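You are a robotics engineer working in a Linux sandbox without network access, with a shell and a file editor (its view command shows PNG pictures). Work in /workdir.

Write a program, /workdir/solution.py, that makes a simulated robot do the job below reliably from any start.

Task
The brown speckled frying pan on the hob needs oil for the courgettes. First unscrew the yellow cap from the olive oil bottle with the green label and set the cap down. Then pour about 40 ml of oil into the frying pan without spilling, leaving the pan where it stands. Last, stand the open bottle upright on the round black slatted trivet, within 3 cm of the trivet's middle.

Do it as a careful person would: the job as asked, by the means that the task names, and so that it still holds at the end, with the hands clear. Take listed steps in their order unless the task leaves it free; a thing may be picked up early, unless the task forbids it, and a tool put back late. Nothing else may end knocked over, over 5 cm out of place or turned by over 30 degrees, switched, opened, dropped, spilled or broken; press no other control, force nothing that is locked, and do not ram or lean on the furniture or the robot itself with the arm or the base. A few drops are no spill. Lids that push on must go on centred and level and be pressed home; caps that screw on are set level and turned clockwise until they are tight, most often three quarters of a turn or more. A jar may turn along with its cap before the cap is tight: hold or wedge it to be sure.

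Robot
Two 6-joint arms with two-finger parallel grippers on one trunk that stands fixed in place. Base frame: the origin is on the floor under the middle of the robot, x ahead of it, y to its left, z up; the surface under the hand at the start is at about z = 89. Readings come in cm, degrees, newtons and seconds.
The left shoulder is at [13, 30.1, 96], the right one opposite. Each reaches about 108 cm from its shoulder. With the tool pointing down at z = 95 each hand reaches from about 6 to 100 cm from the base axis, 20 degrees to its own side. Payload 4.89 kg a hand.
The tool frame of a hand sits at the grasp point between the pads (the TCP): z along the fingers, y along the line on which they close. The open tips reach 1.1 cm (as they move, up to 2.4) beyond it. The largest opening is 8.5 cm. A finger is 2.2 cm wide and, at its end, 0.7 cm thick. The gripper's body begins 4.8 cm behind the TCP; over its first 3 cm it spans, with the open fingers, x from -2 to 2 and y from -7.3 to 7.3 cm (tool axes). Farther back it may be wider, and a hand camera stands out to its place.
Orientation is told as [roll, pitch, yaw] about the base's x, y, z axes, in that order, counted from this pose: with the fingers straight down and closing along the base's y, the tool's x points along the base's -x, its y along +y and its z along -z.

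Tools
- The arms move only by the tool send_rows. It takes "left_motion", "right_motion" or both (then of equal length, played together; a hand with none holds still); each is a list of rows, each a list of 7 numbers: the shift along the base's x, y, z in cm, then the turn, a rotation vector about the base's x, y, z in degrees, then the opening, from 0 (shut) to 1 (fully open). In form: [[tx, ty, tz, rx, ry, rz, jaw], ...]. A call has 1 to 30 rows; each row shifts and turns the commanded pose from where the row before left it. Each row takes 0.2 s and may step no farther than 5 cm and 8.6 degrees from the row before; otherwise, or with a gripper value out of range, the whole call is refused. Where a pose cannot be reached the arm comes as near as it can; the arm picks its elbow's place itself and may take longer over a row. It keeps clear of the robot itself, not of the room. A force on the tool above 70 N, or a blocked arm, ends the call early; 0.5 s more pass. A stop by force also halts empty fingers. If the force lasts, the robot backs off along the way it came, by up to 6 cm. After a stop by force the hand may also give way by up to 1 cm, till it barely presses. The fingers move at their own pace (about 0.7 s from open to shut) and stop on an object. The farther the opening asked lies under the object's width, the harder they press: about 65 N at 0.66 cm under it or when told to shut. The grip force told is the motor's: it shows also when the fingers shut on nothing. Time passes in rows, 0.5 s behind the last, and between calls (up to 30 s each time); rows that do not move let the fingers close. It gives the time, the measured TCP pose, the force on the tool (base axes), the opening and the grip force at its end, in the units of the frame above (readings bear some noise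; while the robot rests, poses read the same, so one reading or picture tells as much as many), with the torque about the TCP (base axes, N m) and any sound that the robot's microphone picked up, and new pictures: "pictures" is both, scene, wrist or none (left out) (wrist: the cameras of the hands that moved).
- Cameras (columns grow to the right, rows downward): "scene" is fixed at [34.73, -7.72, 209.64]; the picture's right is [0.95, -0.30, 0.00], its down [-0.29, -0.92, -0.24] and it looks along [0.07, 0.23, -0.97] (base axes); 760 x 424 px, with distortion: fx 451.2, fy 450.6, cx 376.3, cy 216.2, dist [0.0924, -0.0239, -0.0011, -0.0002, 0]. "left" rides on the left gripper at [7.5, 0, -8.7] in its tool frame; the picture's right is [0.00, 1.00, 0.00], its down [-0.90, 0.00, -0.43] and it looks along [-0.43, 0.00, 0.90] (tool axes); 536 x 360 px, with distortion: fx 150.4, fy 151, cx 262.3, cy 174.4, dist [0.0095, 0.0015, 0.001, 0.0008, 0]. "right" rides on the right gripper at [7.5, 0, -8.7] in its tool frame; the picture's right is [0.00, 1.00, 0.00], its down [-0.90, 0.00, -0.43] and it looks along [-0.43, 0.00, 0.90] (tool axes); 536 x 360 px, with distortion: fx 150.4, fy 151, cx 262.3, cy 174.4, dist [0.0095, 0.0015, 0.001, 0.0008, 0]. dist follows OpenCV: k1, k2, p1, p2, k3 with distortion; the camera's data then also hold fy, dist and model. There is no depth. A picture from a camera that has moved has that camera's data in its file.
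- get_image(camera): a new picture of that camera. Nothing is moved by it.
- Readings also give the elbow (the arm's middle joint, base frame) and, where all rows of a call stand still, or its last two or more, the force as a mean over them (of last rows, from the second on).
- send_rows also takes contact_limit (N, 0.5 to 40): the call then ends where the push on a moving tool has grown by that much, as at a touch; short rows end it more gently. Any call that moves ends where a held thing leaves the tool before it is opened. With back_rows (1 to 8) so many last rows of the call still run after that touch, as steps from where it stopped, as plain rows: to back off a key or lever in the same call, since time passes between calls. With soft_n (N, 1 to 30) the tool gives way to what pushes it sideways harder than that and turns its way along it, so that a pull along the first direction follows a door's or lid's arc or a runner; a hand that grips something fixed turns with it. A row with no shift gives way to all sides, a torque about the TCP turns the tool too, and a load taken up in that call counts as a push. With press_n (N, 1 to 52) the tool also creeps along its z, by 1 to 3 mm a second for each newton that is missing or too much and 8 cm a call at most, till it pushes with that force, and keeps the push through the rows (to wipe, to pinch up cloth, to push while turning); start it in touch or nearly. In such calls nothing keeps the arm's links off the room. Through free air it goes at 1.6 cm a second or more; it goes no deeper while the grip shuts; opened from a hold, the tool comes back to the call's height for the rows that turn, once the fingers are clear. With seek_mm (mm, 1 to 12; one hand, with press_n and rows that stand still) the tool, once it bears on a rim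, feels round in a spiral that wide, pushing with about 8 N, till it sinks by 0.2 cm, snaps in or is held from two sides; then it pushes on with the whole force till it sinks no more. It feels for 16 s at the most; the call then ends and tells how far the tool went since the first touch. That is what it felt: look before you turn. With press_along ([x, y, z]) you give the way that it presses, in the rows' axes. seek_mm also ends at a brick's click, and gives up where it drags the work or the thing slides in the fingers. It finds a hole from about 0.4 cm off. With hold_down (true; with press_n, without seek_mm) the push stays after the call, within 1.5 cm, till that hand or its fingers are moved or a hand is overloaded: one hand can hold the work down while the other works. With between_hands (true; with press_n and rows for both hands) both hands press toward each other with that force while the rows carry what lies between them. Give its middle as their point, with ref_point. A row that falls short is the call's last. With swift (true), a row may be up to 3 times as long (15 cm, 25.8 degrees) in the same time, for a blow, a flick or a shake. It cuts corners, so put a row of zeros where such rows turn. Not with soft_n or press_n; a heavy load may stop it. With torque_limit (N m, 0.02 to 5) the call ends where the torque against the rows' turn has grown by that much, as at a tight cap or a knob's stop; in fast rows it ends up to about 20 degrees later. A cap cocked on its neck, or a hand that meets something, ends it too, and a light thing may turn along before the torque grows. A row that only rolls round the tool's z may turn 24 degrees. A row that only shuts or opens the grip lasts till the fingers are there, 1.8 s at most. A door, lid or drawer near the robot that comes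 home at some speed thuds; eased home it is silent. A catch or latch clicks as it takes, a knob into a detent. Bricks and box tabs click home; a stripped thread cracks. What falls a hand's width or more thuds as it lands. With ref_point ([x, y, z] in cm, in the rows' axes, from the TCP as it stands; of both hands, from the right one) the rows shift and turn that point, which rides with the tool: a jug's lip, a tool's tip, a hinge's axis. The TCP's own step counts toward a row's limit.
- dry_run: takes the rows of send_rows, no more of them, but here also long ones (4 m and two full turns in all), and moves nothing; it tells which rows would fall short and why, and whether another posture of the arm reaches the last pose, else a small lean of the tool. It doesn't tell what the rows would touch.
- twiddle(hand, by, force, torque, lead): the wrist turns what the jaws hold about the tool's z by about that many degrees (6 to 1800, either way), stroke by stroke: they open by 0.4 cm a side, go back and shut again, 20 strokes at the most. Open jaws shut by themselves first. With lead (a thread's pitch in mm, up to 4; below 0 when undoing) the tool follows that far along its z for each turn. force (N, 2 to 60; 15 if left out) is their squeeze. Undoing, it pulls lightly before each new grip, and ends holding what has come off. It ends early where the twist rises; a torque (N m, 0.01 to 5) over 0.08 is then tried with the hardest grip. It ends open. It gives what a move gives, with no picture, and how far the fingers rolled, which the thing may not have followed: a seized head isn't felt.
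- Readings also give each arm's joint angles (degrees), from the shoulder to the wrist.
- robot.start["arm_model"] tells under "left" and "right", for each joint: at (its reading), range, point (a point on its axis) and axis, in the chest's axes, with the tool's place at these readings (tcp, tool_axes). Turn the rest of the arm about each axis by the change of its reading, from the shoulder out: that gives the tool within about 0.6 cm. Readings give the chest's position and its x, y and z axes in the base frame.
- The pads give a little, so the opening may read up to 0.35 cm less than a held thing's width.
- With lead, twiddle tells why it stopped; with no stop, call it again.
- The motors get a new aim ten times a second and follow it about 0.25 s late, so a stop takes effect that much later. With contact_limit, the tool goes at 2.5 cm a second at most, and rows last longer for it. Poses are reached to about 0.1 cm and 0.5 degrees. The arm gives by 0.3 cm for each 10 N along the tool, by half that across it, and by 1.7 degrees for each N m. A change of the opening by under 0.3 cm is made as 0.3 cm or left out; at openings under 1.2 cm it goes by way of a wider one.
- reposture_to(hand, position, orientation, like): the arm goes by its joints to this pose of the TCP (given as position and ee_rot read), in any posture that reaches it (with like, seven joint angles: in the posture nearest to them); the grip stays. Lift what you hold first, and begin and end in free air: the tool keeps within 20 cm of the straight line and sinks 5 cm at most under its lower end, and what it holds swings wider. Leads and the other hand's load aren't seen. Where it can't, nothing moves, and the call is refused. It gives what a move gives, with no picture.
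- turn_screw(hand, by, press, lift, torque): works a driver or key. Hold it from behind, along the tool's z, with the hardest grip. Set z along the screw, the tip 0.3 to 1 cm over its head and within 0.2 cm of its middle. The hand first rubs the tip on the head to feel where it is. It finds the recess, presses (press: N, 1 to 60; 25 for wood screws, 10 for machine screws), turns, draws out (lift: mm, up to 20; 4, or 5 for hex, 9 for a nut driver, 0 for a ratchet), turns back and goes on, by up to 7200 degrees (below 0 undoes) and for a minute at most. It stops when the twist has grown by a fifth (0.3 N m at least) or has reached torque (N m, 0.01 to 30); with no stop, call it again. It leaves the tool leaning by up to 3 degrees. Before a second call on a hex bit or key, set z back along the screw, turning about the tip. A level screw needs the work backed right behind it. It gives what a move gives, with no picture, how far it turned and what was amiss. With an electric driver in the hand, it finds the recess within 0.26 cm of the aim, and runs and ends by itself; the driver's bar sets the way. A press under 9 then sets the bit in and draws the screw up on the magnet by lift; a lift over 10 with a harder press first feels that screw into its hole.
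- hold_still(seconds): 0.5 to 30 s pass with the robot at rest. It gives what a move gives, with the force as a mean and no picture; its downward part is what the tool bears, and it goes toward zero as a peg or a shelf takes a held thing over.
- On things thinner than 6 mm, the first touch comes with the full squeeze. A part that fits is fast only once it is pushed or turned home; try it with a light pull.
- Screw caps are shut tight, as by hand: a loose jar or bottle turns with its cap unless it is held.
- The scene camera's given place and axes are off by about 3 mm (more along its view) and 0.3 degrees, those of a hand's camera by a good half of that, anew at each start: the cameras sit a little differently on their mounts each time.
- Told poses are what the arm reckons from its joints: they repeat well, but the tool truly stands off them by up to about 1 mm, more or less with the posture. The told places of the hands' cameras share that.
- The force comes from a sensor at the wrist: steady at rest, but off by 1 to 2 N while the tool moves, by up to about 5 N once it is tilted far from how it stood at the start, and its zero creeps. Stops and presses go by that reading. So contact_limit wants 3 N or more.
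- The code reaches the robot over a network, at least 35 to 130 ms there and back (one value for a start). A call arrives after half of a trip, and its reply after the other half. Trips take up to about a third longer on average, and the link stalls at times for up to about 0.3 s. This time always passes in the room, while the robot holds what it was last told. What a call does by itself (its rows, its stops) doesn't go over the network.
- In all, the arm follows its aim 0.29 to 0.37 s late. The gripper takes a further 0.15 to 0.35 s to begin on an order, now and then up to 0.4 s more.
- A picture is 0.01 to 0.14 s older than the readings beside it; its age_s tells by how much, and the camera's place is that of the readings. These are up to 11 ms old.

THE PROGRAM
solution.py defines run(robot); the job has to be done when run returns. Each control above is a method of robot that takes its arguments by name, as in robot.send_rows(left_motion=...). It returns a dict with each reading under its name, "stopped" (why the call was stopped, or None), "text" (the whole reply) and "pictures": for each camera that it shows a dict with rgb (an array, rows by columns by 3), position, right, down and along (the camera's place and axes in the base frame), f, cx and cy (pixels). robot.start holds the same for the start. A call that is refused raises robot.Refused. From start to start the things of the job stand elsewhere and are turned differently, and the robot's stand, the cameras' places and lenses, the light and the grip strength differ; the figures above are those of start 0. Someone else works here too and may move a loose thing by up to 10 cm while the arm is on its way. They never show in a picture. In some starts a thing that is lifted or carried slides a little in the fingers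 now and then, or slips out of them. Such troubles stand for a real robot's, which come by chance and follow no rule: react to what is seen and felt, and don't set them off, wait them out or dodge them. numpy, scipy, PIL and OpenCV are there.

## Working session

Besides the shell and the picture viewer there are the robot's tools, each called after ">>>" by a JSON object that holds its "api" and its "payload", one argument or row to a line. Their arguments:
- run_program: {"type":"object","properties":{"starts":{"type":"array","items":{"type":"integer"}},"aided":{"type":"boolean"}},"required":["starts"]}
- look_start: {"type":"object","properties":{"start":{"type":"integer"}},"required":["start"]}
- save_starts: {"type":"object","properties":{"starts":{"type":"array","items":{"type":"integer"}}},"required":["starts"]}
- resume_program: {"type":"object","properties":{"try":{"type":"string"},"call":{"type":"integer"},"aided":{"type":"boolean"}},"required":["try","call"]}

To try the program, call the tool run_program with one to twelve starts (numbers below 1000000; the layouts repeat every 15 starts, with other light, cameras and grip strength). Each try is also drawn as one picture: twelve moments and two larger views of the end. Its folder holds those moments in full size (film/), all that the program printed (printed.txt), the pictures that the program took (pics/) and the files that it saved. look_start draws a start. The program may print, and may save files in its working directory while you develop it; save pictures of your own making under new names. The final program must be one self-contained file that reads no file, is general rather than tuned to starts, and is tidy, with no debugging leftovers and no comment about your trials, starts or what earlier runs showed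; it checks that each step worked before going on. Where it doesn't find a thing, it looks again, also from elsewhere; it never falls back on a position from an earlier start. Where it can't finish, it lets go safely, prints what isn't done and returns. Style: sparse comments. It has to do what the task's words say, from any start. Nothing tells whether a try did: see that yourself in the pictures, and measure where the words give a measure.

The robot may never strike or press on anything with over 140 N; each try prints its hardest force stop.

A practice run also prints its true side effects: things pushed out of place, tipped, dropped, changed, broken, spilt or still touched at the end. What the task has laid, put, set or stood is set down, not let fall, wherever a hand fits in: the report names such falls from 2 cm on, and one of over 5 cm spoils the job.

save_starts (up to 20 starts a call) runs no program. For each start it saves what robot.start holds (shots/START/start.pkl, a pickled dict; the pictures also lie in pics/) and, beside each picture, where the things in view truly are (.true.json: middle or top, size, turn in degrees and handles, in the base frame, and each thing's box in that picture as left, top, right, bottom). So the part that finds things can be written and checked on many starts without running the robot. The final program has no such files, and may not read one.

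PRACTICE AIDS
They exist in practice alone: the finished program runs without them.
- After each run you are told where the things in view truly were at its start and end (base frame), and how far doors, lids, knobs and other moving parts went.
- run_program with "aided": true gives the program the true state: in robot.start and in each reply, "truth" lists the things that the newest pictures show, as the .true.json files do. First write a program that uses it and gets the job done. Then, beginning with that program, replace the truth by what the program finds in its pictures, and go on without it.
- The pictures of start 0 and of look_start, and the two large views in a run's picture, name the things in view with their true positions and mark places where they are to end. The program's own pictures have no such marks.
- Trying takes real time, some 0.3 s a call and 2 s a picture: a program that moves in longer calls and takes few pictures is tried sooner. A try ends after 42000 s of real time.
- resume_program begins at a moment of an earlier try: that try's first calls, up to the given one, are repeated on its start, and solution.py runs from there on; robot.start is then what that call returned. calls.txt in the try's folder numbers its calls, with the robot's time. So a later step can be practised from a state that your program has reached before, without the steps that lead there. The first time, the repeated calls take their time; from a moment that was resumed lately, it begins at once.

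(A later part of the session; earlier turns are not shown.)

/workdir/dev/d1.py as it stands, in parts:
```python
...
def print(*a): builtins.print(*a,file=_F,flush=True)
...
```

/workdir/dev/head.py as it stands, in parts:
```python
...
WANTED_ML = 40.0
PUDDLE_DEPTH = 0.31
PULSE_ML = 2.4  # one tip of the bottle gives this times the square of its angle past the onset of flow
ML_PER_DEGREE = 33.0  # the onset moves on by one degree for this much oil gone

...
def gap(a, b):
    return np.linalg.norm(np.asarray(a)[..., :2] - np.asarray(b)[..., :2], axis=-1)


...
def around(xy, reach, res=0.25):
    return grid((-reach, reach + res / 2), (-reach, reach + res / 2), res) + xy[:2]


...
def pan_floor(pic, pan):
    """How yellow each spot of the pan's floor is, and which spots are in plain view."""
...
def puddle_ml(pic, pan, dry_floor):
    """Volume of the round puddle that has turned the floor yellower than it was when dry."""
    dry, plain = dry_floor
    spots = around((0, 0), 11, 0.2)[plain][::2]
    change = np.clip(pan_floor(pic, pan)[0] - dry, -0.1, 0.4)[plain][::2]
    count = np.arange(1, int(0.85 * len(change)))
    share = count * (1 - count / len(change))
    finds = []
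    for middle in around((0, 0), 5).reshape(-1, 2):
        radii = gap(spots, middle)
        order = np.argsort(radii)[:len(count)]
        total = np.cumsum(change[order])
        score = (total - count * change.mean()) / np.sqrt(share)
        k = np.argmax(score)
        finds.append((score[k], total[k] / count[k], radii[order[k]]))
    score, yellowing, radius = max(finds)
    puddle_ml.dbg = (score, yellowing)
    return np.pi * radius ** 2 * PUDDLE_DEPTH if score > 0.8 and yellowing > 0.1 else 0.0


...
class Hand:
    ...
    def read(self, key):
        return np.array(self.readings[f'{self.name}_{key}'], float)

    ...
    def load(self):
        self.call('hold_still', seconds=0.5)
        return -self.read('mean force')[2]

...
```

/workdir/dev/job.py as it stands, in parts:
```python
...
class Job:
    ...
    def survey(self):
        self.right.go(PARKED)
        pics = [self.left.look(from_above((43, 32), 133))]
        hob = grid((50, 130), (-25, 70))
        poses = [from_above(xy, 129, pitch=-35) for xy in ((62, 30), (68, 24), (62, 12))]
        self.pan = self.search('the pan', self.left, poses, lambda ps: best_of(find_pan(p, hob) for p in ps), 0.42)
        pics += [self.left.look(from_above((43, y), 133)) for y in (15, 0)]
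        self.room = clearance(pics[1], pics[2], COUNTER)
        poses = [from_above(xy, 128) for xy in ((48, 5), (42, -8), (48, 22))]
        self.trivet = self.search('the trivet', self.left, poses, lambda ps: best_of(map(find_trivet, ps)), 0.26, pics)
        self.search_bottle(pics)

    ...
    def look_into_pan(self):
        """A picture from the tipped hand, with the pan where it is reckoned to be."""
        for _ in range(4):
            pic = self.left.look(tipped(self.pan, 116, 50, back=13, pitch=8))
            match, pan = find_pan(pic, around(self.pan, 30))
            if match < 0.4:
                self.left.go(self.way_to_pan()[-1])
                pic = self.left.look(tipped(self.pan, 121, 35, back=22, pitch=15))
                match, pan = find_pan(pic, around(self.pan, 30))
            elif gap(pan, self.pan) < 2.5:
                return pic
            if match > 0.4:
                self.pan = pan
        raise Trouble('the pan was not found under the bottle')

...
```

View /tmp/a.png

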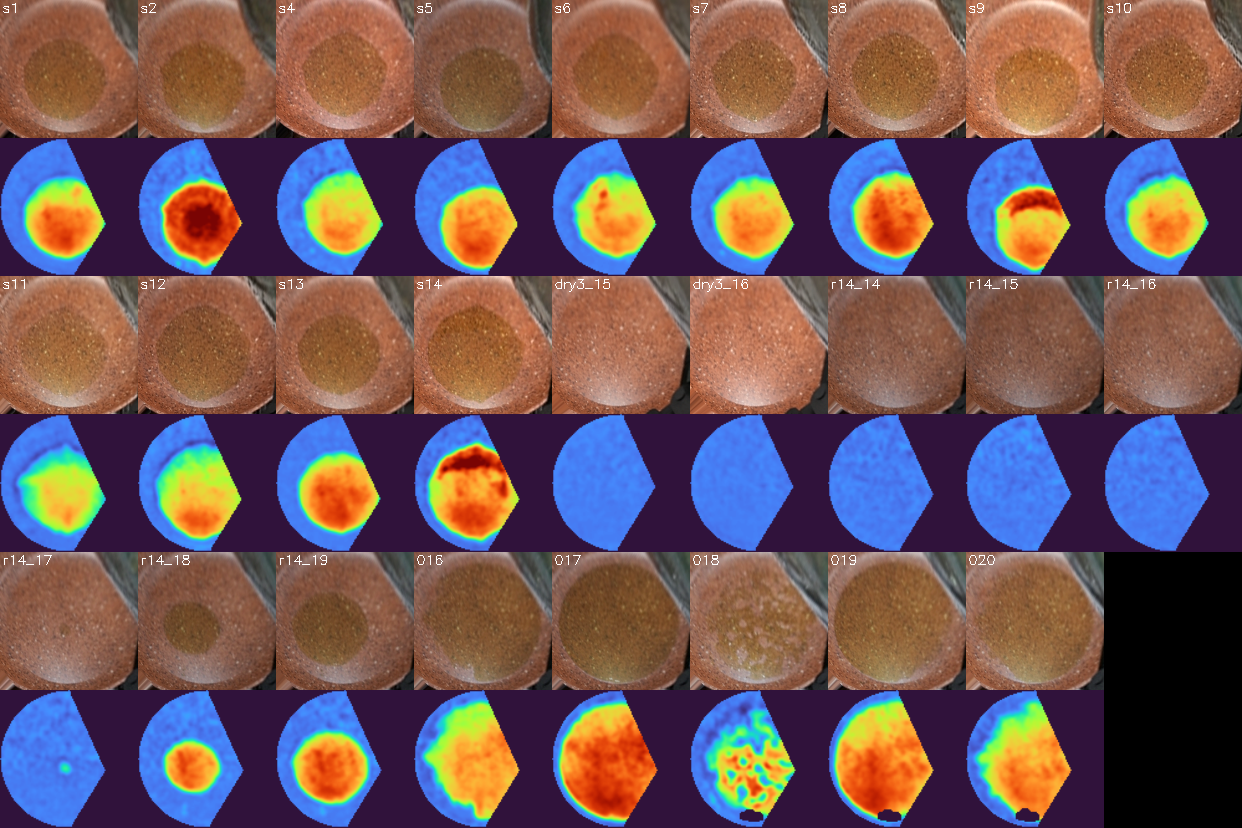

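```bash
cd /workdir/dev; cat > t16.py <<'E'
from head import *
import pickle,time
S=pickle.load(open('pud_set.pkl','rb'))
def fit(ch,plain,clip,close):
    ch=np.clip(ch,-0.1,clip)*plain
    if close: ch=cv2.morphologyEx(ch.astype(np.float32),cv2.MORPH_CLOSE,cv2.getStructuringElement(cv2.MORPH_ELLIPSE,(close,close)))
    spots = around((0, 0), 11, 0.2)[plain][::2]; change=ch[plain][::2]
    count = np.arange(1, int(0.85 * len(change)))
    share = count * (1 - count / len(change))
    finds = []
    for middle in around((0, 0), 5,.33).reshape(-1, 2):
        radii = gap(spots, middle)
        order = np.argsort(radii)[:len(count)]
        total = np.cumsum(change[order])
        score = (total - count * change.mean()) / np.sqrt(share)
        k = np.argmax(score)
        finds.append((score[k], total[k] / count[k], radii[order[k]]))
    s,y,r=max(finds); return np.pi*r*r,s,y
for n,pan,dry,wet in S:
    d=pan_floor(dry,pan); ch=pan_floor(wet,pan)[0]-d[0]
    print(f'{n:8}',*[ '| %5.0f %4.1f %.2f'%fit(ch,d[1],c,k) for c,k in((.4,0),(.25,0),(.25,11),(.2,11),(.15,11))])
E
python3 t16.py; python3 cal2.py 016_start5 017_start5 018_start5 019_start5 020_start5
```

```text
s1       |   118  7.1 0.26 |   122  6.2 0.23 |   121  6.1 0.23 |   125  5.2 0.19 |   132  4.0 0.15
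s2       |   131  9.2 0.35 |   139  6.4 0.24 |   139  6.2 0.24 |   143  5.0 0.20 |   144  3.7 0.15
s4       |   128  6.2 0.22 |   128  5.9 0.21 |   128  5.8 0.22 |   130  5.0 0.19 |   137  3.8 0.15
s5       |   131  7.6 0.28 |   131  6.5 0.24 |   131  6.4 0.24 |   134  5.2 0.20 |   138  3.9 0.15
s6       |   131  6.4 0.24 |   131  6.0 0.22 |   131  5.9 0.23 |   137  5.0 0.19 |   139  3.8 0.15
s7       |   124  6.6 0.25 |   127  6.1 0.23 |   127  6.0 0.23 |   129  5.1 0.19 |   134  3.9 0.15
s8       |   134  8.0 0.30 |   138  6.5 0.24 |   138  6.3 0.24 |   141  5.1 0.20 |   147  3.8 0.15
s9       |   137  7.6 0.28 |   142  6.5 0.24 |   140  6.4 0.24 |   145  5.2 0.20 |   149  3.9 0.15
s10      |   120  6.6 0.24 |   120  6.1 0.23 |   120  6.0 0.23 |   126  5.0 0.19 |   128  3.8 0.15
s11      |   109  5.2 0.20 |   109  5.2 0.20 |   109  5.1 0.20 |   118  4.6 0.18 |   129  3.7 0.14
s12      |   147  5.9 0.23 |   147  5.6 0.21 |   147  5.4 0.22 |   160  4.7 0.18 |   171  3.6 0.14
s13      |   119  7.6 0.28 |   123  6.4 0.24 |   123  6.3 0.24 |   125  5.2 0.20 |   132  3.9 0.15
s14      |   169  7.9 0.30 |   181  6.3 0.24 |   181  6.1 0.24 |   174  5.0 0.20 |   187  3.7 0.15
dry3_15  |   208  0.1 0.00 |   208  0.1 0.00 |   191  0.1 0.01 |   191  0.1 0.01 |   191  0.1 0.01
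dry3_16  |   426  0.1 -0.00 |   426  0.1 -0.00 |   141  0.1 0.00 |   141  0.1 0.00 |   141  0.1 0.00
r14_14   |    14  0.1 0.00 |    14  0.1 0.00 |    78  0.0 0.01 |    78  0.0 0.01 |    78  0.0 0.01
r14_15   |    72  0.1 0.00 |    72  0.1 0.00 |   248  0.1 0.01 |   248  0.1 0.01 |   248  0.1 0.01
r14_16   |     2  0.0 0.01 |     2  0.0 0.01 |   325  0.1 0.01 |   325  0.1 0.01 |   325  0.1 0.01
r14_17   |     2  0.4 0.08 |     2  0.4 0.08 |     2  0.4 0.08 |     2  0.4 0.08 |     2  0.4 0.08
r14_18   |    54  6.1 0.27 |    55  5.3 0.23 |    55  5.2 0.23 |    55  4.2 0.19 |    62  3.2 0.14
r14_19   |   102  7.6 0.29 |   104  6.3 0.24 |   104  6.2 0.24 |   109  5.0 0.19 |   112  3.8 0.15
016      |   267  6.0 0.25 |   277  5.5 0.23 |   277  5.4 0.23 |   261  4.5 0.19 |   261  3.3 0.15
017      |   258  6.5 0.32 |   270  4.9 0.24 |   270  4.7 0.25 |   274  3.7 0.20 |   292  2.7 0.15
018      |   157  4.8 0.18 |   159  4.5 0.17 |   154  5.2 0.21 |   162  4.4 0.18 |   160  3.4 0.14
019      |   269  5.5 0.29 |   274  4.5 0.24 |   273  4.3 0.24 |   277  3.4 0.20 |   283  2.5 0.15
020      |   225  6.2 0.26 |   249  5.5 0.23 |   249  5.3 0.23 |   241  4.4 0.19 |   270  3.3 0.15
016_start5 area [  0.  43.  82. 111. 138. 161. 185. 203. 213. 232. 246.] wrist view area 269 F [-6.6, -6.58, -6.5, -6.4, -6.31, -6.28, -6.24, -6.19, -6.14, -6.1, -5.99]
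   depth for lag 0/.25/.5/.75 [np.float64(0.28), np.float64(0.274), np.float64(0.268), np.float64(0.262)] dA 204 dt 10.1
017_start5 area [ 51.  98. 143. 182. 213. 233. 260. 278.] wrist view area 265 F [-6.63, -6.39, -6.31, -6.26, -6.17, -6.1, -6.04, -5.83]
   depth for lag 0/.25/.5/.75 [np.float64(0.24), np.float64(0.234), np.float64(0.229), np.float64(0.224)] dA 174 dt 6.4
018_start5 area [  0.  41.  76. 102. 129. 153. 176. 200.] wrist view area 155 F [-7.04, -6.69, -6.6, -6.53, -6.5, -6.46, -6.4, -6.42]
   depth for lag 0/.25/.5/.75 [np.float64(0.238), np.float64(0.232), np.float64(0.226), np.float64(0.221)] dA 146 dt 6.3
019_start5 area [  0.  59. 107. 143. 174. 205. 226. 243.] wrist view area 260 F [-6.64, -6.57, -6.46, -6.3, -6.29, -6.17, -6.11, -6.01]
   depth for lag 0/.25/.5/.75 [np.float64(0.302), np.float64(0.289), np.float64(0.277), np.float64(0.266)] dA 193 dt 6.3
020_start5 area [  0.  52.  91. 127. 152. 176. 203. 215. 247.] wrist view area 226 F [-6.85, -7.08, -6.97, -6.86, -6.77, -6.73, -6.75, -6.68, -6.15]
   depth for lag 0/.25/.5/.75 [np.float64(0.269), np.float64(0.256), np.float64(0.244), np.float64(0.234)] dA 191 dt 7.6
```

```bash
cd /workdir/dev; python3 - <<'E'
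h=open('head.py').read()
h=h.replace("PUDDLE_DEPTH = 0.31","PUDDLE_DEPTH = 0.25").replace("PULSE_ML = 2.4","PULSE_ML = 2.0").replace("ML_PER_DEGREE = 33.0","ML_PER_DEGREE = 27.0")
h=h.replace("- dry, -0.1, 0.4)","- dry, -0.1, 0.25)").replace("    puddle_ml.dbg = (score, yellowing)\n","")
open('head.py','w').write(h)
j=open('job.py').read()
j=j.replace("if match < 0.4:","if match < 0.55:").replace("if match > 0.4:\n                self.pan = pan","if match > 0.45:\n                self.pan = pan").replace("for p in ps), 0.42)","for p in ps), 0.45)")
open('job.py','w').write(j)
E
cat head.py job.py dbg.py > ../solution.py; awk 'length>120' head.py job.py; grep -n "PUDDLE_DEPTH =\|PULSE_ML =\|ML_PER_DEGREE =\|0.25)\[plain\|dbg" head.py; grep -n "0.55\|0.45" job.py; python3 -c "import sys; sys.path.insert(0,'..'); import solution"
```

```text
20:PUDDLE_DEPTH = 0.25
21:PULSE_ML = 2.0  # one tip of the bottle gives this times the square of its angle past the onset of flow
22:ML_PER_DEGREE = 27.0  # the onset moves on by one degree for this much oil gone
279:    change = np.clip(pan_floor(pic, pan)[0] - dry, -0.1, 0.25)[plain][::2]
44:        self.pan = self.search('the pan', self.left, poses, lambda ps: best_of(find_pan(p, hob) for p in ps), 0.45)
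249:            if match < 0.55:
255:            if match > 0.45:
```

>>> {"api": "run_program", "payload": {
  "starts": [40,41,42,43,44,48]
}}

```text
start 40: the program ran to its end; ended at 221 s after 101 calls; force stops 0; side effects: none; picture: runs/021_start40/film.png
truly, at the start (base frame, cm): olive oil bottle middle [49.2, 34.7, 102.9], turned 67.0 degrees; frying pan middle [90.6, 48.0, 97.2], turned 159.0 degrees; trivet top [40.3, -2.2, 90.8], turned -98.0 degrees; lid middle [49.2, 34.7, 116.1], turned 67.0 degrees; trivet middle [40.3, -2.2, 89.9], turned -98.0 degrees; yellow gas valve middle [52.0, 60.8, 116.8], turned to 0.0 degrees (shut 0.0, open 90.0); front right knob middle [60.4, 5.4, 91.7], turned to 0.0 degrees (shut 0.0, open 170.0); back right knob middle [60.4, 13.4, 91.7], turned to 0.0 degrees (shut 0.0, open 170.0)
truly, at the end (base frame, cm): olive oil bottle middle [40.0, -2.1, 104.7], turned -40.0 degrees; frying pan middle [90.6, 48.0, 97.2], turned 159.0 degrees; trivet middle [40.3, -2.2, 89.9], turned -98.0 degrees; oven temperature dial middle [26.7, 4.4, 79.6], turned to 0.0 degrees (shut 0.0, open 260.0); lid middle [41.5, -19.0, 90.0], turned 156.0 degrees; front right knob middle [60.4, 5.4, 91.7], turned to 0.0 degrees (shut 0.0, open 170.0); straight courgette middle [43.6, -34.9, 91.5], turned -90.0 degrees; back right knob middle [60.4, 13.4, 91.7], turned to 0.0 degrees (shut 0.0, open 170.0); courgette slice middle [62.2, -32.9, 93.2], turned 167.0 degrees; middle knob middle [60.4, 21.4, 91.7], turned to 0.0 degrees (shut 0.0, open 170.0); courgette slice middle [64.6, -32.2, 92.7], turned -118.0 degrees; courgette slice middle [64.1, -35.2, 92.2], turned -133.0 degrees; courgette slice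 middle [66.7, -31.5, 92.6], turned -128.0 degrees; courgette slice middle [63.2, -37.9, 91.3], turned -73.0 degrees; courgette slice middle [67.5, -31.4, 92.5], turned -128.0 degrees; courgette slice middle [64.8, -39.5, 91.9], turned -83.0 degrees
truly, parts that move: yellow gas valve turns from 0 (shut) to 90 (open) degrees: 0 at the start, 0 to 0 on the way, 0 at the end; front right knob turns from 0 (shut) to 170 (open) degrees: 0 at the start, 0 to 0 on the way, 0 at the end; back right knob turns from 0 (shut) to 170 (open) degrees: 0 at the start, 0 to 0 on the way, 0 at the end; hood light switch slides from 0 (shut) to 20 (open) mm: 20 at the start, 20 to 20 on the way, 20 at the end; hood fan switch slides from 0 (shut) to 20 (open) mm: 0 at the start, 0 to 0 on the way, 0 at the end; back left knob turns from 0 (shut) to 170 (open) degrees: 0 at the start, 0 to 0 on the way, 0 at the end; front left knob turns from 0 (shut) to 170 (open) degrees: 0 at the start, 0 to 0 on the way, 0 at the end; middle knob turns from 0 (shut) to 170 (open) degrees: 0 at the start, 0 to 0 on the way, 0 at the end
Poured about 38 ml.
The bottle stands about 0.6 cm from the middle of the trivet.

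start 41: the program ran to its end; ended at 213 s after 98 calls; force stops 0; side effects: none; picture: runs/021_start41/film.png
truly, at the start (base frame, cm): olive oil bottle middle [40.5, 34.5, 102.9], turned -75.0 degrees; frying pan middle [95.6, 43.0, 97.2], turned 159.0 degrees; trivet top [52.6, -1.4, 90.8], turned -72.0 degrees; lid middle [40.5, 34.5, 116.1], turned -75.0 degrees; straight courgette middle [48.6, -39.9, 91.5], turned -90.0 degrees; courgette slice middle [69.6, -37.2, 92.7], turned -118.0 degrees; courgette slice middle [71.7, -36.4, 92.6], turned -128.0 degrees; courgette slice middle [69.1, -40.2, 92.2], turned -133.0 degrees; courgette slice middle [72.5, -36.4, 92.5], turned -128.0 degrees; courgette slice middle [68.2, -42.9, 91.3], turned -73.0 degrees; yellow gas valve middle [57.0, 55.9, 116.8], turned to 0.0 degrees (shut 0.0, open 90.0); courgette slice middle [69.8, -44.5, 91.9], turned -83.0 degrees; courgette slice middle [75.2, -36.0, 91.6], turned 162.0 degrees; courgette slice middle [70.5, -47.3, 91.9], turned -33.0 degrees; courgette slice middle [76.0, -43.0, 93.2], turned -111.0 degrees; courgette slice middle [75.9, -39.8, 91.6], turned 86.0 degrees
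truly, at the end (base frame, cm): olive oil bottle middle [52.5, -2.5, 104.7], turned 179.0 degrees; frying pan middle [95.6, 43.0, 97.2], turned 159.0 degrees; trivet top [52.6, -1.4, 90.8], turned -72.0 degrees; trivet middle [52.6, -1.4, 89.9], turned -72.0 degrees; lid middle [41.8, -20.0, 90.0], turned 12.0 degrees; front right knob middle [65.4, 0.4, 91.7], turned to 0.0 degrees (shut 0.0, open 170.0); oven temperature dial middle [31.7, -0.6, 79.6], turned to 0.0 degrees (shut 0.0, open 260.0); back right knob middle [65.4, 8.4, 91.7], turned to 0.0 degrees (shut 0.0, open 170.0); middle knob middle [65.4, 16.4, 91.7], turned to 0.0 degrees (shut 0.0, open 170.0); back left knob middle [65.4, 24.4, 91.7], turned to 0.0 degrees (shut 0.0, open 170.0); courgette slice middle [69.6, -37.2, 92.7], turned -118.0 degrees; straight courgette middle [48.6, -39.9, 91.5], turned -90.0 degrees; courgette slice middle [71.7, -36.4, 92.6], turned -128.0 degrees; courgette slice middle [72.5, -36.4, 92.5], turned -128.0 degrees; courgette slice middle [69.1, -40.2, 92.2], turned -133.0 degrees; courgette slice middle [68.2, -42.9, 91.3], turned -73.0 degrees
truly, parts that move: yellow gas valve turns from 0 (shut) to 90 (open) degrees: 0 at the start, 0 to 0 on the way, 0 at the end; front left knob turns from 0 (shut) to 170 (open) degrees: 0 at the start, 0 to 0 on the way, 0 at the end; back left knob turns from 0 (shut) to 170 (open) degrees: 0 at the start, 0 to 0 on the way, 0 at the end; middle knob turns from 0 (shut) to 170 (open) degrees: 0 at the start, 0 to 0 on the way, 0 at the end; back right knob turns from 0 (shut) to 170 (open) degrees: 0 at the start, 0 to 0 on the way, 0 at the end; oven mode dial turns from 0 (shut) to 270 (open) degrees: 0 at the start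, 0 to 0 on the way, 0 at the end; front right knob turns from 0 (shut) to 170 (open) degrees: 0 at the start, 0 to 0 on the way, 0 at the end; oven temperature dial turns from 0 (shut) to 260 (open) degrees: 0 at the start, 0 to 0 on the way, 0 at the end
Poured about 40 ml.
The bottle stands about 0.3 cm from the middle of the trivet.

start 42: the program ran to its end; ended at 228 s after 101 calls; force stops 0; side effects: none; picture: runs/021_start42/film.png
truly, at the start (base frame, cm): olive oil bottle middle [43.9, 36.9, 102.9], turned -5.0 degrees; frying pan middle [90.6, 43.0, 97.2], turned 159.0 degrees; trivet top [47.8, -10.8, 90.8], turned 145.0 degrees; lid middle [43.9, 36.9, 116.1], turned -5.0 degrees; yellow gas valve middle [52.0, 55.9, 116.8], turned to 0.0 degrees (shut 0.0, open 90.0)
truly, at the end (base frame, cm): olive oil bottle middle [47.4, -10.9, 104.7], turned -129.0 degrees; frying pan middle [90.6, 43.0, 97.2], turned 159.0 degrees; trivet middle [47.8, -10.8, 89.9], turned 145.0 degrees; lid middle [40.2, -22.2, 90.0], turned 88.0 degrees; front right knob middle [60.4, 0.4, 91.7], turned to 0.0 degrees (shut 0.0, open 170.0); oven temperature dial middle [26.7, -0.6, 79.6], turned to 0.0 degrees (shut 0.0, open 260.0); back right knob middle [60.4, 8.4, 91.7], turned to 0.0 degrees (shut 0.0, open 170.0); middle knob middle [60.4, 16.4, 91.7], turned to 0.0 degrees (shut 0.0, open 170.0); courgette slice middle [64.6, -37.2, 92.7], turned -118.0 degrees; straight courgette middle [43.6, -39.9, 91.5], turned -90.0 degrees; courgette slice middle [64.1, -40.2, 92.2], turned -133.0 degrees; courgette slice middle [66.7, -36.4, 92.6], turned -128.0 degrees; courgette slice middle [67.5, -36.4, 92.5], turned -128.0 degrees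; courgette slice middle [63.2, -42.9, 91.3], turned -73.0 degrees; courgette slice middle [64.8, -44.5, 91.9], turned -83.0 degrees; courgette slice middle [65.5, -47.3, 91.9], turned -33.0 degrees
truly, parts that move: yellow gas valve turns from 0 (shut) to 90 (open) degrees: 0 at the start, 0 to 0 on the way, 0 at the end; hood light switch slides from 0 (shut) to 20 (open) mm: 20 at the start, 20 to 20 on the way, 20 at the end; front left knob turns from 0 (shut) to 170 (open) degrees: 0 at the start, 0 to 0 on the way, 0 at the end; back left knob turns from 0 (shut) to 170 (open) degrees: 0 at the start, 0 to 0 on the way, 0 at the end; hood fan switch slides from 0 (shut) to 20 (open) mm: 0 at the start, 0 to 0 on the way, 0 at the end; middle knob turns from 0 (shut) to 170 (open) degrees: 0 at the start, 0 to 0 on the way, 0 at the end; back right knob turns from 0 (shut) to 170 (open) degrees: 0 at the start, 0 to 0 on the way, 0 at the end; front right knob turns from 0 (shut) to 170 (open) degrees: 0 at the start, 0 to 0 on the way, 0 at the end
Poured about 44 ml.
The bottle stands about 0.0 cm from the middle of the trivet.

start 43: the program ran to its end; ended at 219 s after 98 calls; force stops 0; side effects: none; picture: runs/021_start43/film.png
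truly, at the start (base frame, cm): olive oil bottle middle [47.9, 37.2, 102.9], turned -104.0 degrees; frying pan middle [95.6, 48.0, 97.2], turned 159.0 degrees; trivet top [52.2, 2.7, 90.8], turned -74.0 degrees; lid middle [47.9, 37.2, 116.1], turned -104.0 degrees; trivet middle [52.2, 2.7, 89.9], turned -74.0 degrees; yellow gas valve middle [57.0, 60.8, 116.8], turned to 0.0 degrees (shut 0.0, open 90.0)
truly, at the end (base frame, cm): olive oil bottle middle [52.6, 2.3, 104.7], turned 154.0 degrees; frying pan middle [95.6, 48.0, 97.2], turned 159.0 degrees; trivet top [52.2, 2.7, 90.8], turned -74.0 degrees; trivet middle [52.2, 2.7, 89.9], turned -74.0 degrees; oven temperature dial middle [31.7, 4.4, 79.6], turned to 0.0 degrees (shut 0.0, open 260.0); front right knob middle [65.4, 5.4, 91.7], turned to 0.0 degrees (shut 0.0, open 170.0); back right knob middle [65.4, 13.4, 91.7], turned to 0.0 degrees (shut 0.0, open 170.0); lid middle [41.9, -19.9, 90.0], turned -12.0 degrees; middle knob middle [65.4, 21.4, 91.7], turned to 0.0 degrees (shut 0.0, open 170.0); straight courgette middle [48.6, -34.9, 91.5], turned -90.0 degrees; courgette slice middle [69.6, -32.2, 92.7], turned -118.0 degrees; back left knob middle [65.4, 29.4, 91.7], turned to 0.0 degrees (shut 0.0, open 170.0); courgette slice middle [71.7, -31.5, 92.6], turned -128.0 degrees; courgette slice middle [69.1, -35.2, 92.2], turned -133.0 degrees; courgette slice middle [72.5, -31.4, 92.5], turned -128.0 degrees; courgette slice middle [68.2, -37.9, 91.3], turned -73.0 degrees
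truly, parts that move: yellow gas valve turns from 0 (shut) to 90 (open) degrees: 0 at the start, 0 to 0 on the way, 0 at the end; back left knob turns from 0 (shut) to 170 (open) degrees: 0 at the start, 0 to 0 on the way, 0 at the end; front left knob turns from 0 (shut) to 170 (open) degrees: 0 at the start, 0 to 0 on the way, 0 at the end; middle knob turns from 0 (shut) to 170 (open) degrees: 0 at the start, 0 to 0 on the way, 0 at the end; back right knob turns from 0 (shut) to 170 (open) degrees: 0 at the start, 0 to 0 on the way, 0 at the end; front right knob turns from 0 (shut) to 170 (open) degrees: 0 at the start, 0 to 0 on the way, 0 at the end; oven mode dial turns from 0 (shut) to 270 (open) degrees: 0 at the start, 0 to 0 on the way, 0 at the end; oven temperature dial turns from 0 (shut) to 260 (open) degrees: 0 at the start, 0 to 0 on the way, 0 at the end
Poured about 48 ml.
The bottle stands about 0.9 cm from the middle of the trivet.

start 44: the program ran to its end; ended at 252 s after 122 calls; force stops 0; side effects: none; picture: runs/021_start44/film.png
truly, at the start (base frame, cm): olive oil bottle middle [26.9, 36.4, 102.9], turned -130.0 degrees; frying pan middle [85.6, 43.0, 97.2], turned 159.0 degrees; trivet top [34.3, -4.0, 90.8], turned 154.0 degrees; lid middle [26.9, 36.4, 116.1], turned -130.0 degrees; yellow gas valve middle [47.0, 55.9, 116.8], turned to 0.0 degrees (shut 0.0, open 90.0); straight courgette middle [38.6, -39.9, 91.5], turned -90.0 degrees; front left knob middle [55.4, 32.4, 91.7], turned to 0.0 degrees (shut 0.0, open 170.0)
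truly, at the end (base frame, cm): olive oil bottle middle [34.4, -4.4, 104.7], turned 29.0 degrees; frying pan middle [85.6, 43.0, 97.2], turned 159.0 degrees; trivet top [34.3, -4.0, 90.8], turned 154.0 degrees; trivet middle [34.3, -4.0, 89.9], turned 154.0 degrees; oven temperature dial middle [21.7, -0.6, 79.6], turned to 0.0 degrees (shut 0.0, open 260.0); lid middle [41.9, -20.4, 90.0], turned -128.0 degrees; front right knob middle [55.4, 0.4, 91.7], turned to 0.0 degrees (shut 0.0, open 170.0); back right knob middle [55.4, 8.4, 91.7], turned to 0.0 degrees (shut 0.0, open 170.0); straight courgette middle [38.6, -39.9, 91.5], turned -90.0 degrees; middle knob middle [55.4, 16.4, 91.7], turned to 0.0 degrees (shut 0.0, open 170.0); courgette slice middle [59.6, -37.2, 92.7], turned -118.0 degrees; courgette slice middle [59.1, -40.2, 92.2], turned -133.0 degrees; courgette slice middle [61.7, -36.4, 92.6], turned -128.0 degrees; back left knob middle [55.4, 24.4, 91.7], turned to 0.0 degrees (shut 0.0, open 170.0); oven mode dial middle [21.7, 33.4, 79.6], turned to 0.0 degrees (shut 0.0, open 270.0); courgette slice middle [62.5, -36.4, 92.5], turned -128.0 degrees
truly, parts that move: yellow gas valve turns from 0 (shut) to 90 (open) degrees: 0 at the start, 0 to 0 on the way, 0 at the end; front left knob turns from 0 (shut) to 170 (open) degrees: 0 at the start, 0 to 0 on the way, 0 at the end; back left knob turns from 0 (shut) to 170 (open) degrees: 0 at the start, 0 to 0 on the way, 0 at the end; middle knob turns from 0 (shut) to 170 (open) degrees: 0 at the start, 0 to 0 on the way, 0 at the end; back right knob turns from 0 (shut) to 170 (open) degrees: 0 at the start, 0 to 0 on the way, 0 at the end; front right knob turns from 0 (shut) to 170 (open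) degrees: 0 at the start, 0 to 0 on the way, 0 at the end; oven mode dial turns from 0 (shut) to 270 (open) degrees: 0 at the start, 0 to 0 on the way, 0 at the end; oven temperature dial turns from 0 (shut) to 260 (open) degrees: 0 at the start, 0 to 0 on the way, 0 at the end
Poured about 47 ml.
The bottle stands about 0.4 cm from the middle of the trivet.

start 48: the program ran to its end; ended at 212 s after 98 calls; force stops 0; side effects: none; picture: runs/021_start48/film.png
truly, at the start (base frame, cm): olive oil bottle middle [37.4, 38.2, 102.9], turned 85.0 degrees; frying pan middle [90.6, 43.0, 97.2], turned 159.0 degrees; trivet top [42.1, -5.7, 90.8], turned -130.0 degrees; lid middle [37.4, 38.2, 116.1], turned 85.0 degrees; yellow gas valve middle [52.0, 55.9, 116.8], turned to 0.0 degrees (shut 0.0, open 90.0); courgette slice middle [64.6, -37.2, 92.7], turned -118.0 degrees; straight courgette middle [43.6, -39.9, 91.5], turned -90.0 degrees; courgette slice middle [66.7, -36.4, 92.6], turned -128.0 degrees; courgette slice middle [64.1, -40.2, 92.2], turned -133.0 degrees; courgette slice middle [67.5, -36.4, 92.5], turned -128.0 degrees; courgette slice middle [63.2, -42.9, 91.3], turned -73.0 degrees; courgette slice middle [70.2, -36.0, 91.6], turned 162.0 degrees; courgette slice middle [64.8, -44.5, 91.9], turned -83.0 degrees; courgette slice middle [71.0, -43.0, 93.2], turned -111.0 degrees; courgette slice middle [72.0, -40.6, 92.7], turned -110.0 degrees; courgette slice middle [71.6, -41.6, 92.9], turned -110.0 degrees
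truly, at the end (base frame, cm): olive oil bottle middle [42.0, -5.5, 104.7], turned -22.0 degrees; frying pan middle [90.6, 43.0, 97.2], turned 159.0 degrees; trivet middle [42.1, -5.7, 89.9], turned -130.0 degrees; oven temperature dial middle [26.7, -0.6, 79.6], turned to 0.0 degrees (shut 0.0, open 260.0); lid middle [41.5, -20.3, 90.0], turned 176.0 degrees; front right knob middle [60.4, 0.4, 91.7], turned to 0.0 degrees (shut 0.0, open 170.0); back right knob middle [60.4, 8.4, 91.7], turned to 0.0 degrees (shut 0.0, open 170.0); straight courgette middle [43.6, -39.9, 91.5], turned -90.0 degrees; middle knob middle [60.4, 16.4, 91.7], turned to 0.0 degrees (shut 0.0, open 170.0); courgette slice middle [64.6, -37.2, 92.7], turned -118.0 degrees; courgette slice middle [64.1, -40.2, 92.2], turned -133.0 degrees; courgette slice middle [66.7, -36.4, 92.6], turned -128.0 degrees; courgette slice middle [67.5, -36.4, 92.5], turned -128.0 degrees; courgette slice middle [63.2, -42.9, 91.3], turned -73.0 degrees; back left knob middle [60.4, 24.4, 91.7], turned to 0.0 degrees (shut 0.0, open 170.0); courgette slice middle [64.8, -44.5, 91.9], turned -83.0 degrees
truly, parts that move: yellow gas valve turns from 0 (shut) to 90 (open) degrees: 0 at the start, 0 to 0 on the way, 0 at the end; hood light switch slides from 0 (shut) to 20 (open) mm: 20 at the start, 20 to 20 on the way, 20 at the end; front left knob turns from 0 (shut) to 170 (open) degrees: 0 at the start, 0 to 0 on the way, 0 at the end; back left knob turns from 0 (shut) to 170 (open) degrees: 0 at the start, 0 to 0 on the way, 0 at the end; hood fan switch slides from 0 (shut) to 20 (open) mm: 0 at the start, 0 to 0 on the way, 0 at the end; middle knob turns from 0 (shut) to 170 (open) degrees: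 0 at the start, 0 to 0 on the way, 0 at the end; back right knob turns from 0 (shut) to 170 (open) degrees: 0 at the start, 0 to 0 on the way, 0 at the end; front right knob turns from 0 (shut) to 170 (open) degrees: 0 at the start, 0 to 0 on the way, 0 at the end
Poured about 42 ml.
The bottle stands about 0.6 cm from the middle of the trivet.
```

```bash
cd /workdir; for s in 40 41 42 43 44 48; do echo "== $s"; grep -a "TIP\|puddle_ml\|find_held\|find_pan" runs/021_start$s/notes.txt | sed 's/array//; s/  */ /g' | tr '\n' ';' | cut -c1-1500; echo; done
```

```text
== 40
 find_pan (0.69040084, ([98.5 , 44.75])); find_pan (0.9078294, ([100. , 45.5])); find_pan (0.9078294, ([100. , 45.5])); find_pan (0.91701365, ([100.25, 45.25]));TIP 84; find_pan (0.9186789, ([100.25, 45.25])); puddle_ml 0.0;TIP 86; find_pan (0.92081344, ([100.25, 45.25])); puddle_ml 0.0;TIP 88; find_pan (0.9204368, ([100.25, 45.25])); puddle_ml 0.0;TIP 90; find_pan (0.9183228, ([100.25, 45.25])); puddle_ml 0.0;TIP 92; find_pan (0.9151013, ([100.25, 45.25])); puddle_ml 5.099197575858109;TIP 93.75439051669159; find_pan (0.8842207, ([100.25, 45.25])); puddle_ml 19.259926461914162;TIP 94.21421843016378; find_pan (0.88083625, ([100.25, 45.25])); puddle_ml 34.71459882216748;TIP 93.63244356115611; find_pan (0.8875966, ([100. , 45.5])); puddle_ml 38.174277731932264; find_held_bottle (1, ([-11. , 0. , 0.19]));

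== 41
 find_pan (0.67000794, ([105.5 , 40.25])); find_pan (0.8479997, ([104.75, 40.25])); find_pan (0.8479997, ([104.75, 40.25])); find_pan (0.89870155, ([105. , 40.25]));TIP 84; find_pan (0.91795367, ([104.75, 40.25])); puddle_ml 0.0;TIP 86; find_pan (0.91611016, ([104.75, 40.25])); puddle_ml 0.0;TIP 88; find_pan (0.91767037, ([104.75, 40.25])); puddle_ml 0.0;TIP 90; find_pan (0.9108177, ([104.75, 40.25])); puddle_ml 0.0;TIP 92; find_pan (0.9054532, ([104.75, 40.25])); puddle_ml 3.9937496608758507;TIP 93.89708609816478; find_pan (0.87310624, ([104.75, 40.25])); puddle_ml 24.247204799487488;TIP 93.72762832493851; find_pan (0.8885829, ([105. , 40.25])); puddle_ml 40.30074325933163; find_held_bottle (0, ([-11. , -0. , -0.2]));

== 42
 find_pan (0.66590047, ([99.75, 39.75])); find_pan (0.881612, ([99.75, 40. ])); find_pan (0.881612, ([99.75, 40. ])); find_pan (0.90355706, ([99.75, 40. ]));TIP 84; find_pan (0.8864689, ([99.5 , 40.25])); puddle_ml 0.0;TIP 86; find_pan (0.9254304, ([99.75, 40. ])); puddle_ml 0.0;TIP 88; find_pan (0.9049732, ([99.75, 40. ])); puddle_ml 0.0;TIP 90; find_pan (0.89988446, ([99.75, 40. ])); puddle_ml 0.0;TIP 92; find_pan (0.8799722, ([99.5 , 40.25])); puddle_ml 8.884816723433582;TIP 93.38364279418083; find_pan (0.86224157, ([99.75, 40. ])); puddle_ml 24.419992395434512;TIP 93.42220317147539; find_pan (0.84791845, ([99.75, 40. ])); puddle_ml 34.922729335467764;TIP 93.11291652903687; find_pan (0.83656216, ([99.5 , 40.25])); puddle_ml 44.30038340643209; find_held_bottle (1, ([-12.2 , -0. , 0.01]));

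== 43
 find_pan (0.6833418, ([104. , 44.5])); find_pan (0.92170435, ([104.5, 45.5])); find_pan (0.92170435, ([104.5, 45.5])); find_pan (0.9321936, ([104.75, 45.5 ]));TIP 84; find_pan (0.943663, ([104.5, 45.5])); puddle_ml 0.0;TIP 86; find_pan (0.93654025, ([104.5, 45.5])); puddle_ml 0.0;TIP 88; find_pan (0.93168104, ([104.75, 45.5 ])); puddle_ml 0.0;TIP 90; find_pan (0.9365633, ([104.5, 45.5])); puddle_ml 0.0;TIP 92; find_pan (0.9177488, ([104.75, 45.5 ])); puddle_ml 19.48769192929879;TIP 92.18220960464176; find_pan (0.9338947, ([104.75, 45.5 ])); puddle_ml 14.906857141283156;TIP 92.98220960464175; find_pan (0.8849576, ([104.5, 45.5])); puddle_ml 48.388380846916405; find_held_bottle (-1, ([-11.4, -0. , -0.4]));

== 44
 find_pan (0.6267979, ([94.75, 39.75])); find_pan (0.85999036, ([93.75, 40. ])); find_pan (0.85999036, ([93.75, 40. ])); find_pan (0.9501059, ([93.75, 40. ]));TIP 84; find_pan (0.95849043, ([93.75, 40. ])); puddle_ml 0.0;TIP 86; find_pan (0.9388497, ([93.75, 40. ])); puddle_ml 0.0;TIP 88; find_pan (0.9493679, ([93.75, 40. ])); puddle_ml 0.0;TIP 90; find_pan (0.9538952, ([93.75, 40. ])); puddle_ml 3.732604771546312;TIP 91.93439549886993; find_pan (0.91521406, ([93.75, 40. ])); puddle_ml 17.555612447340938;TIP 92.51820432947424; find_pan (0.94374704, ([93.75, 40. ])); puddle_ml 35.86324363613518;TIP 91.6089231446746; find_pan (0.9353125, ([93.75, 40. ])); puddle_ml 46.53091419048171; find_held_bottle (0, ([-11.4, 0. , 0. ]));

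== 48
 find_pan (0.6502181, ([101. , 39.5])); find_pan (0.8002184, ([99.75, 40. ])); find_pan (0.8002184, ([99.75, 40. ])); find_pan (0.8891375, ([99.75, 40.25]));TIP 84; find_pan (0.8955009, ([100., 40.])); puddle_ml 0.0;TIP 86; find_pan (0.8979092, ([99.75, 40.25])); puddle_ml 0.0;TIP 88; find_pan (0.88727, ([99.75, 40.25])); puddle_ml 0.0;TIP 90; find_pan (0.8889461, ([100., 40.])); puddle_ml 0.0;TIP 92; find_pan (0.90535253, ([99.75, 40.25])); puddle_ml 4.478733026774107;TIP 93.831705354439; find_pan (0.85952413, ([99.75, 40.25])); puddle_ml 20.36144738607835;TIP 94.12827953892376; find_pan (0.83368397, ([99.75, 40.25])); puddle_ml 42.3663404290671; find_held_bottle (0, ([-11.4, 0. , 0. ]));
```

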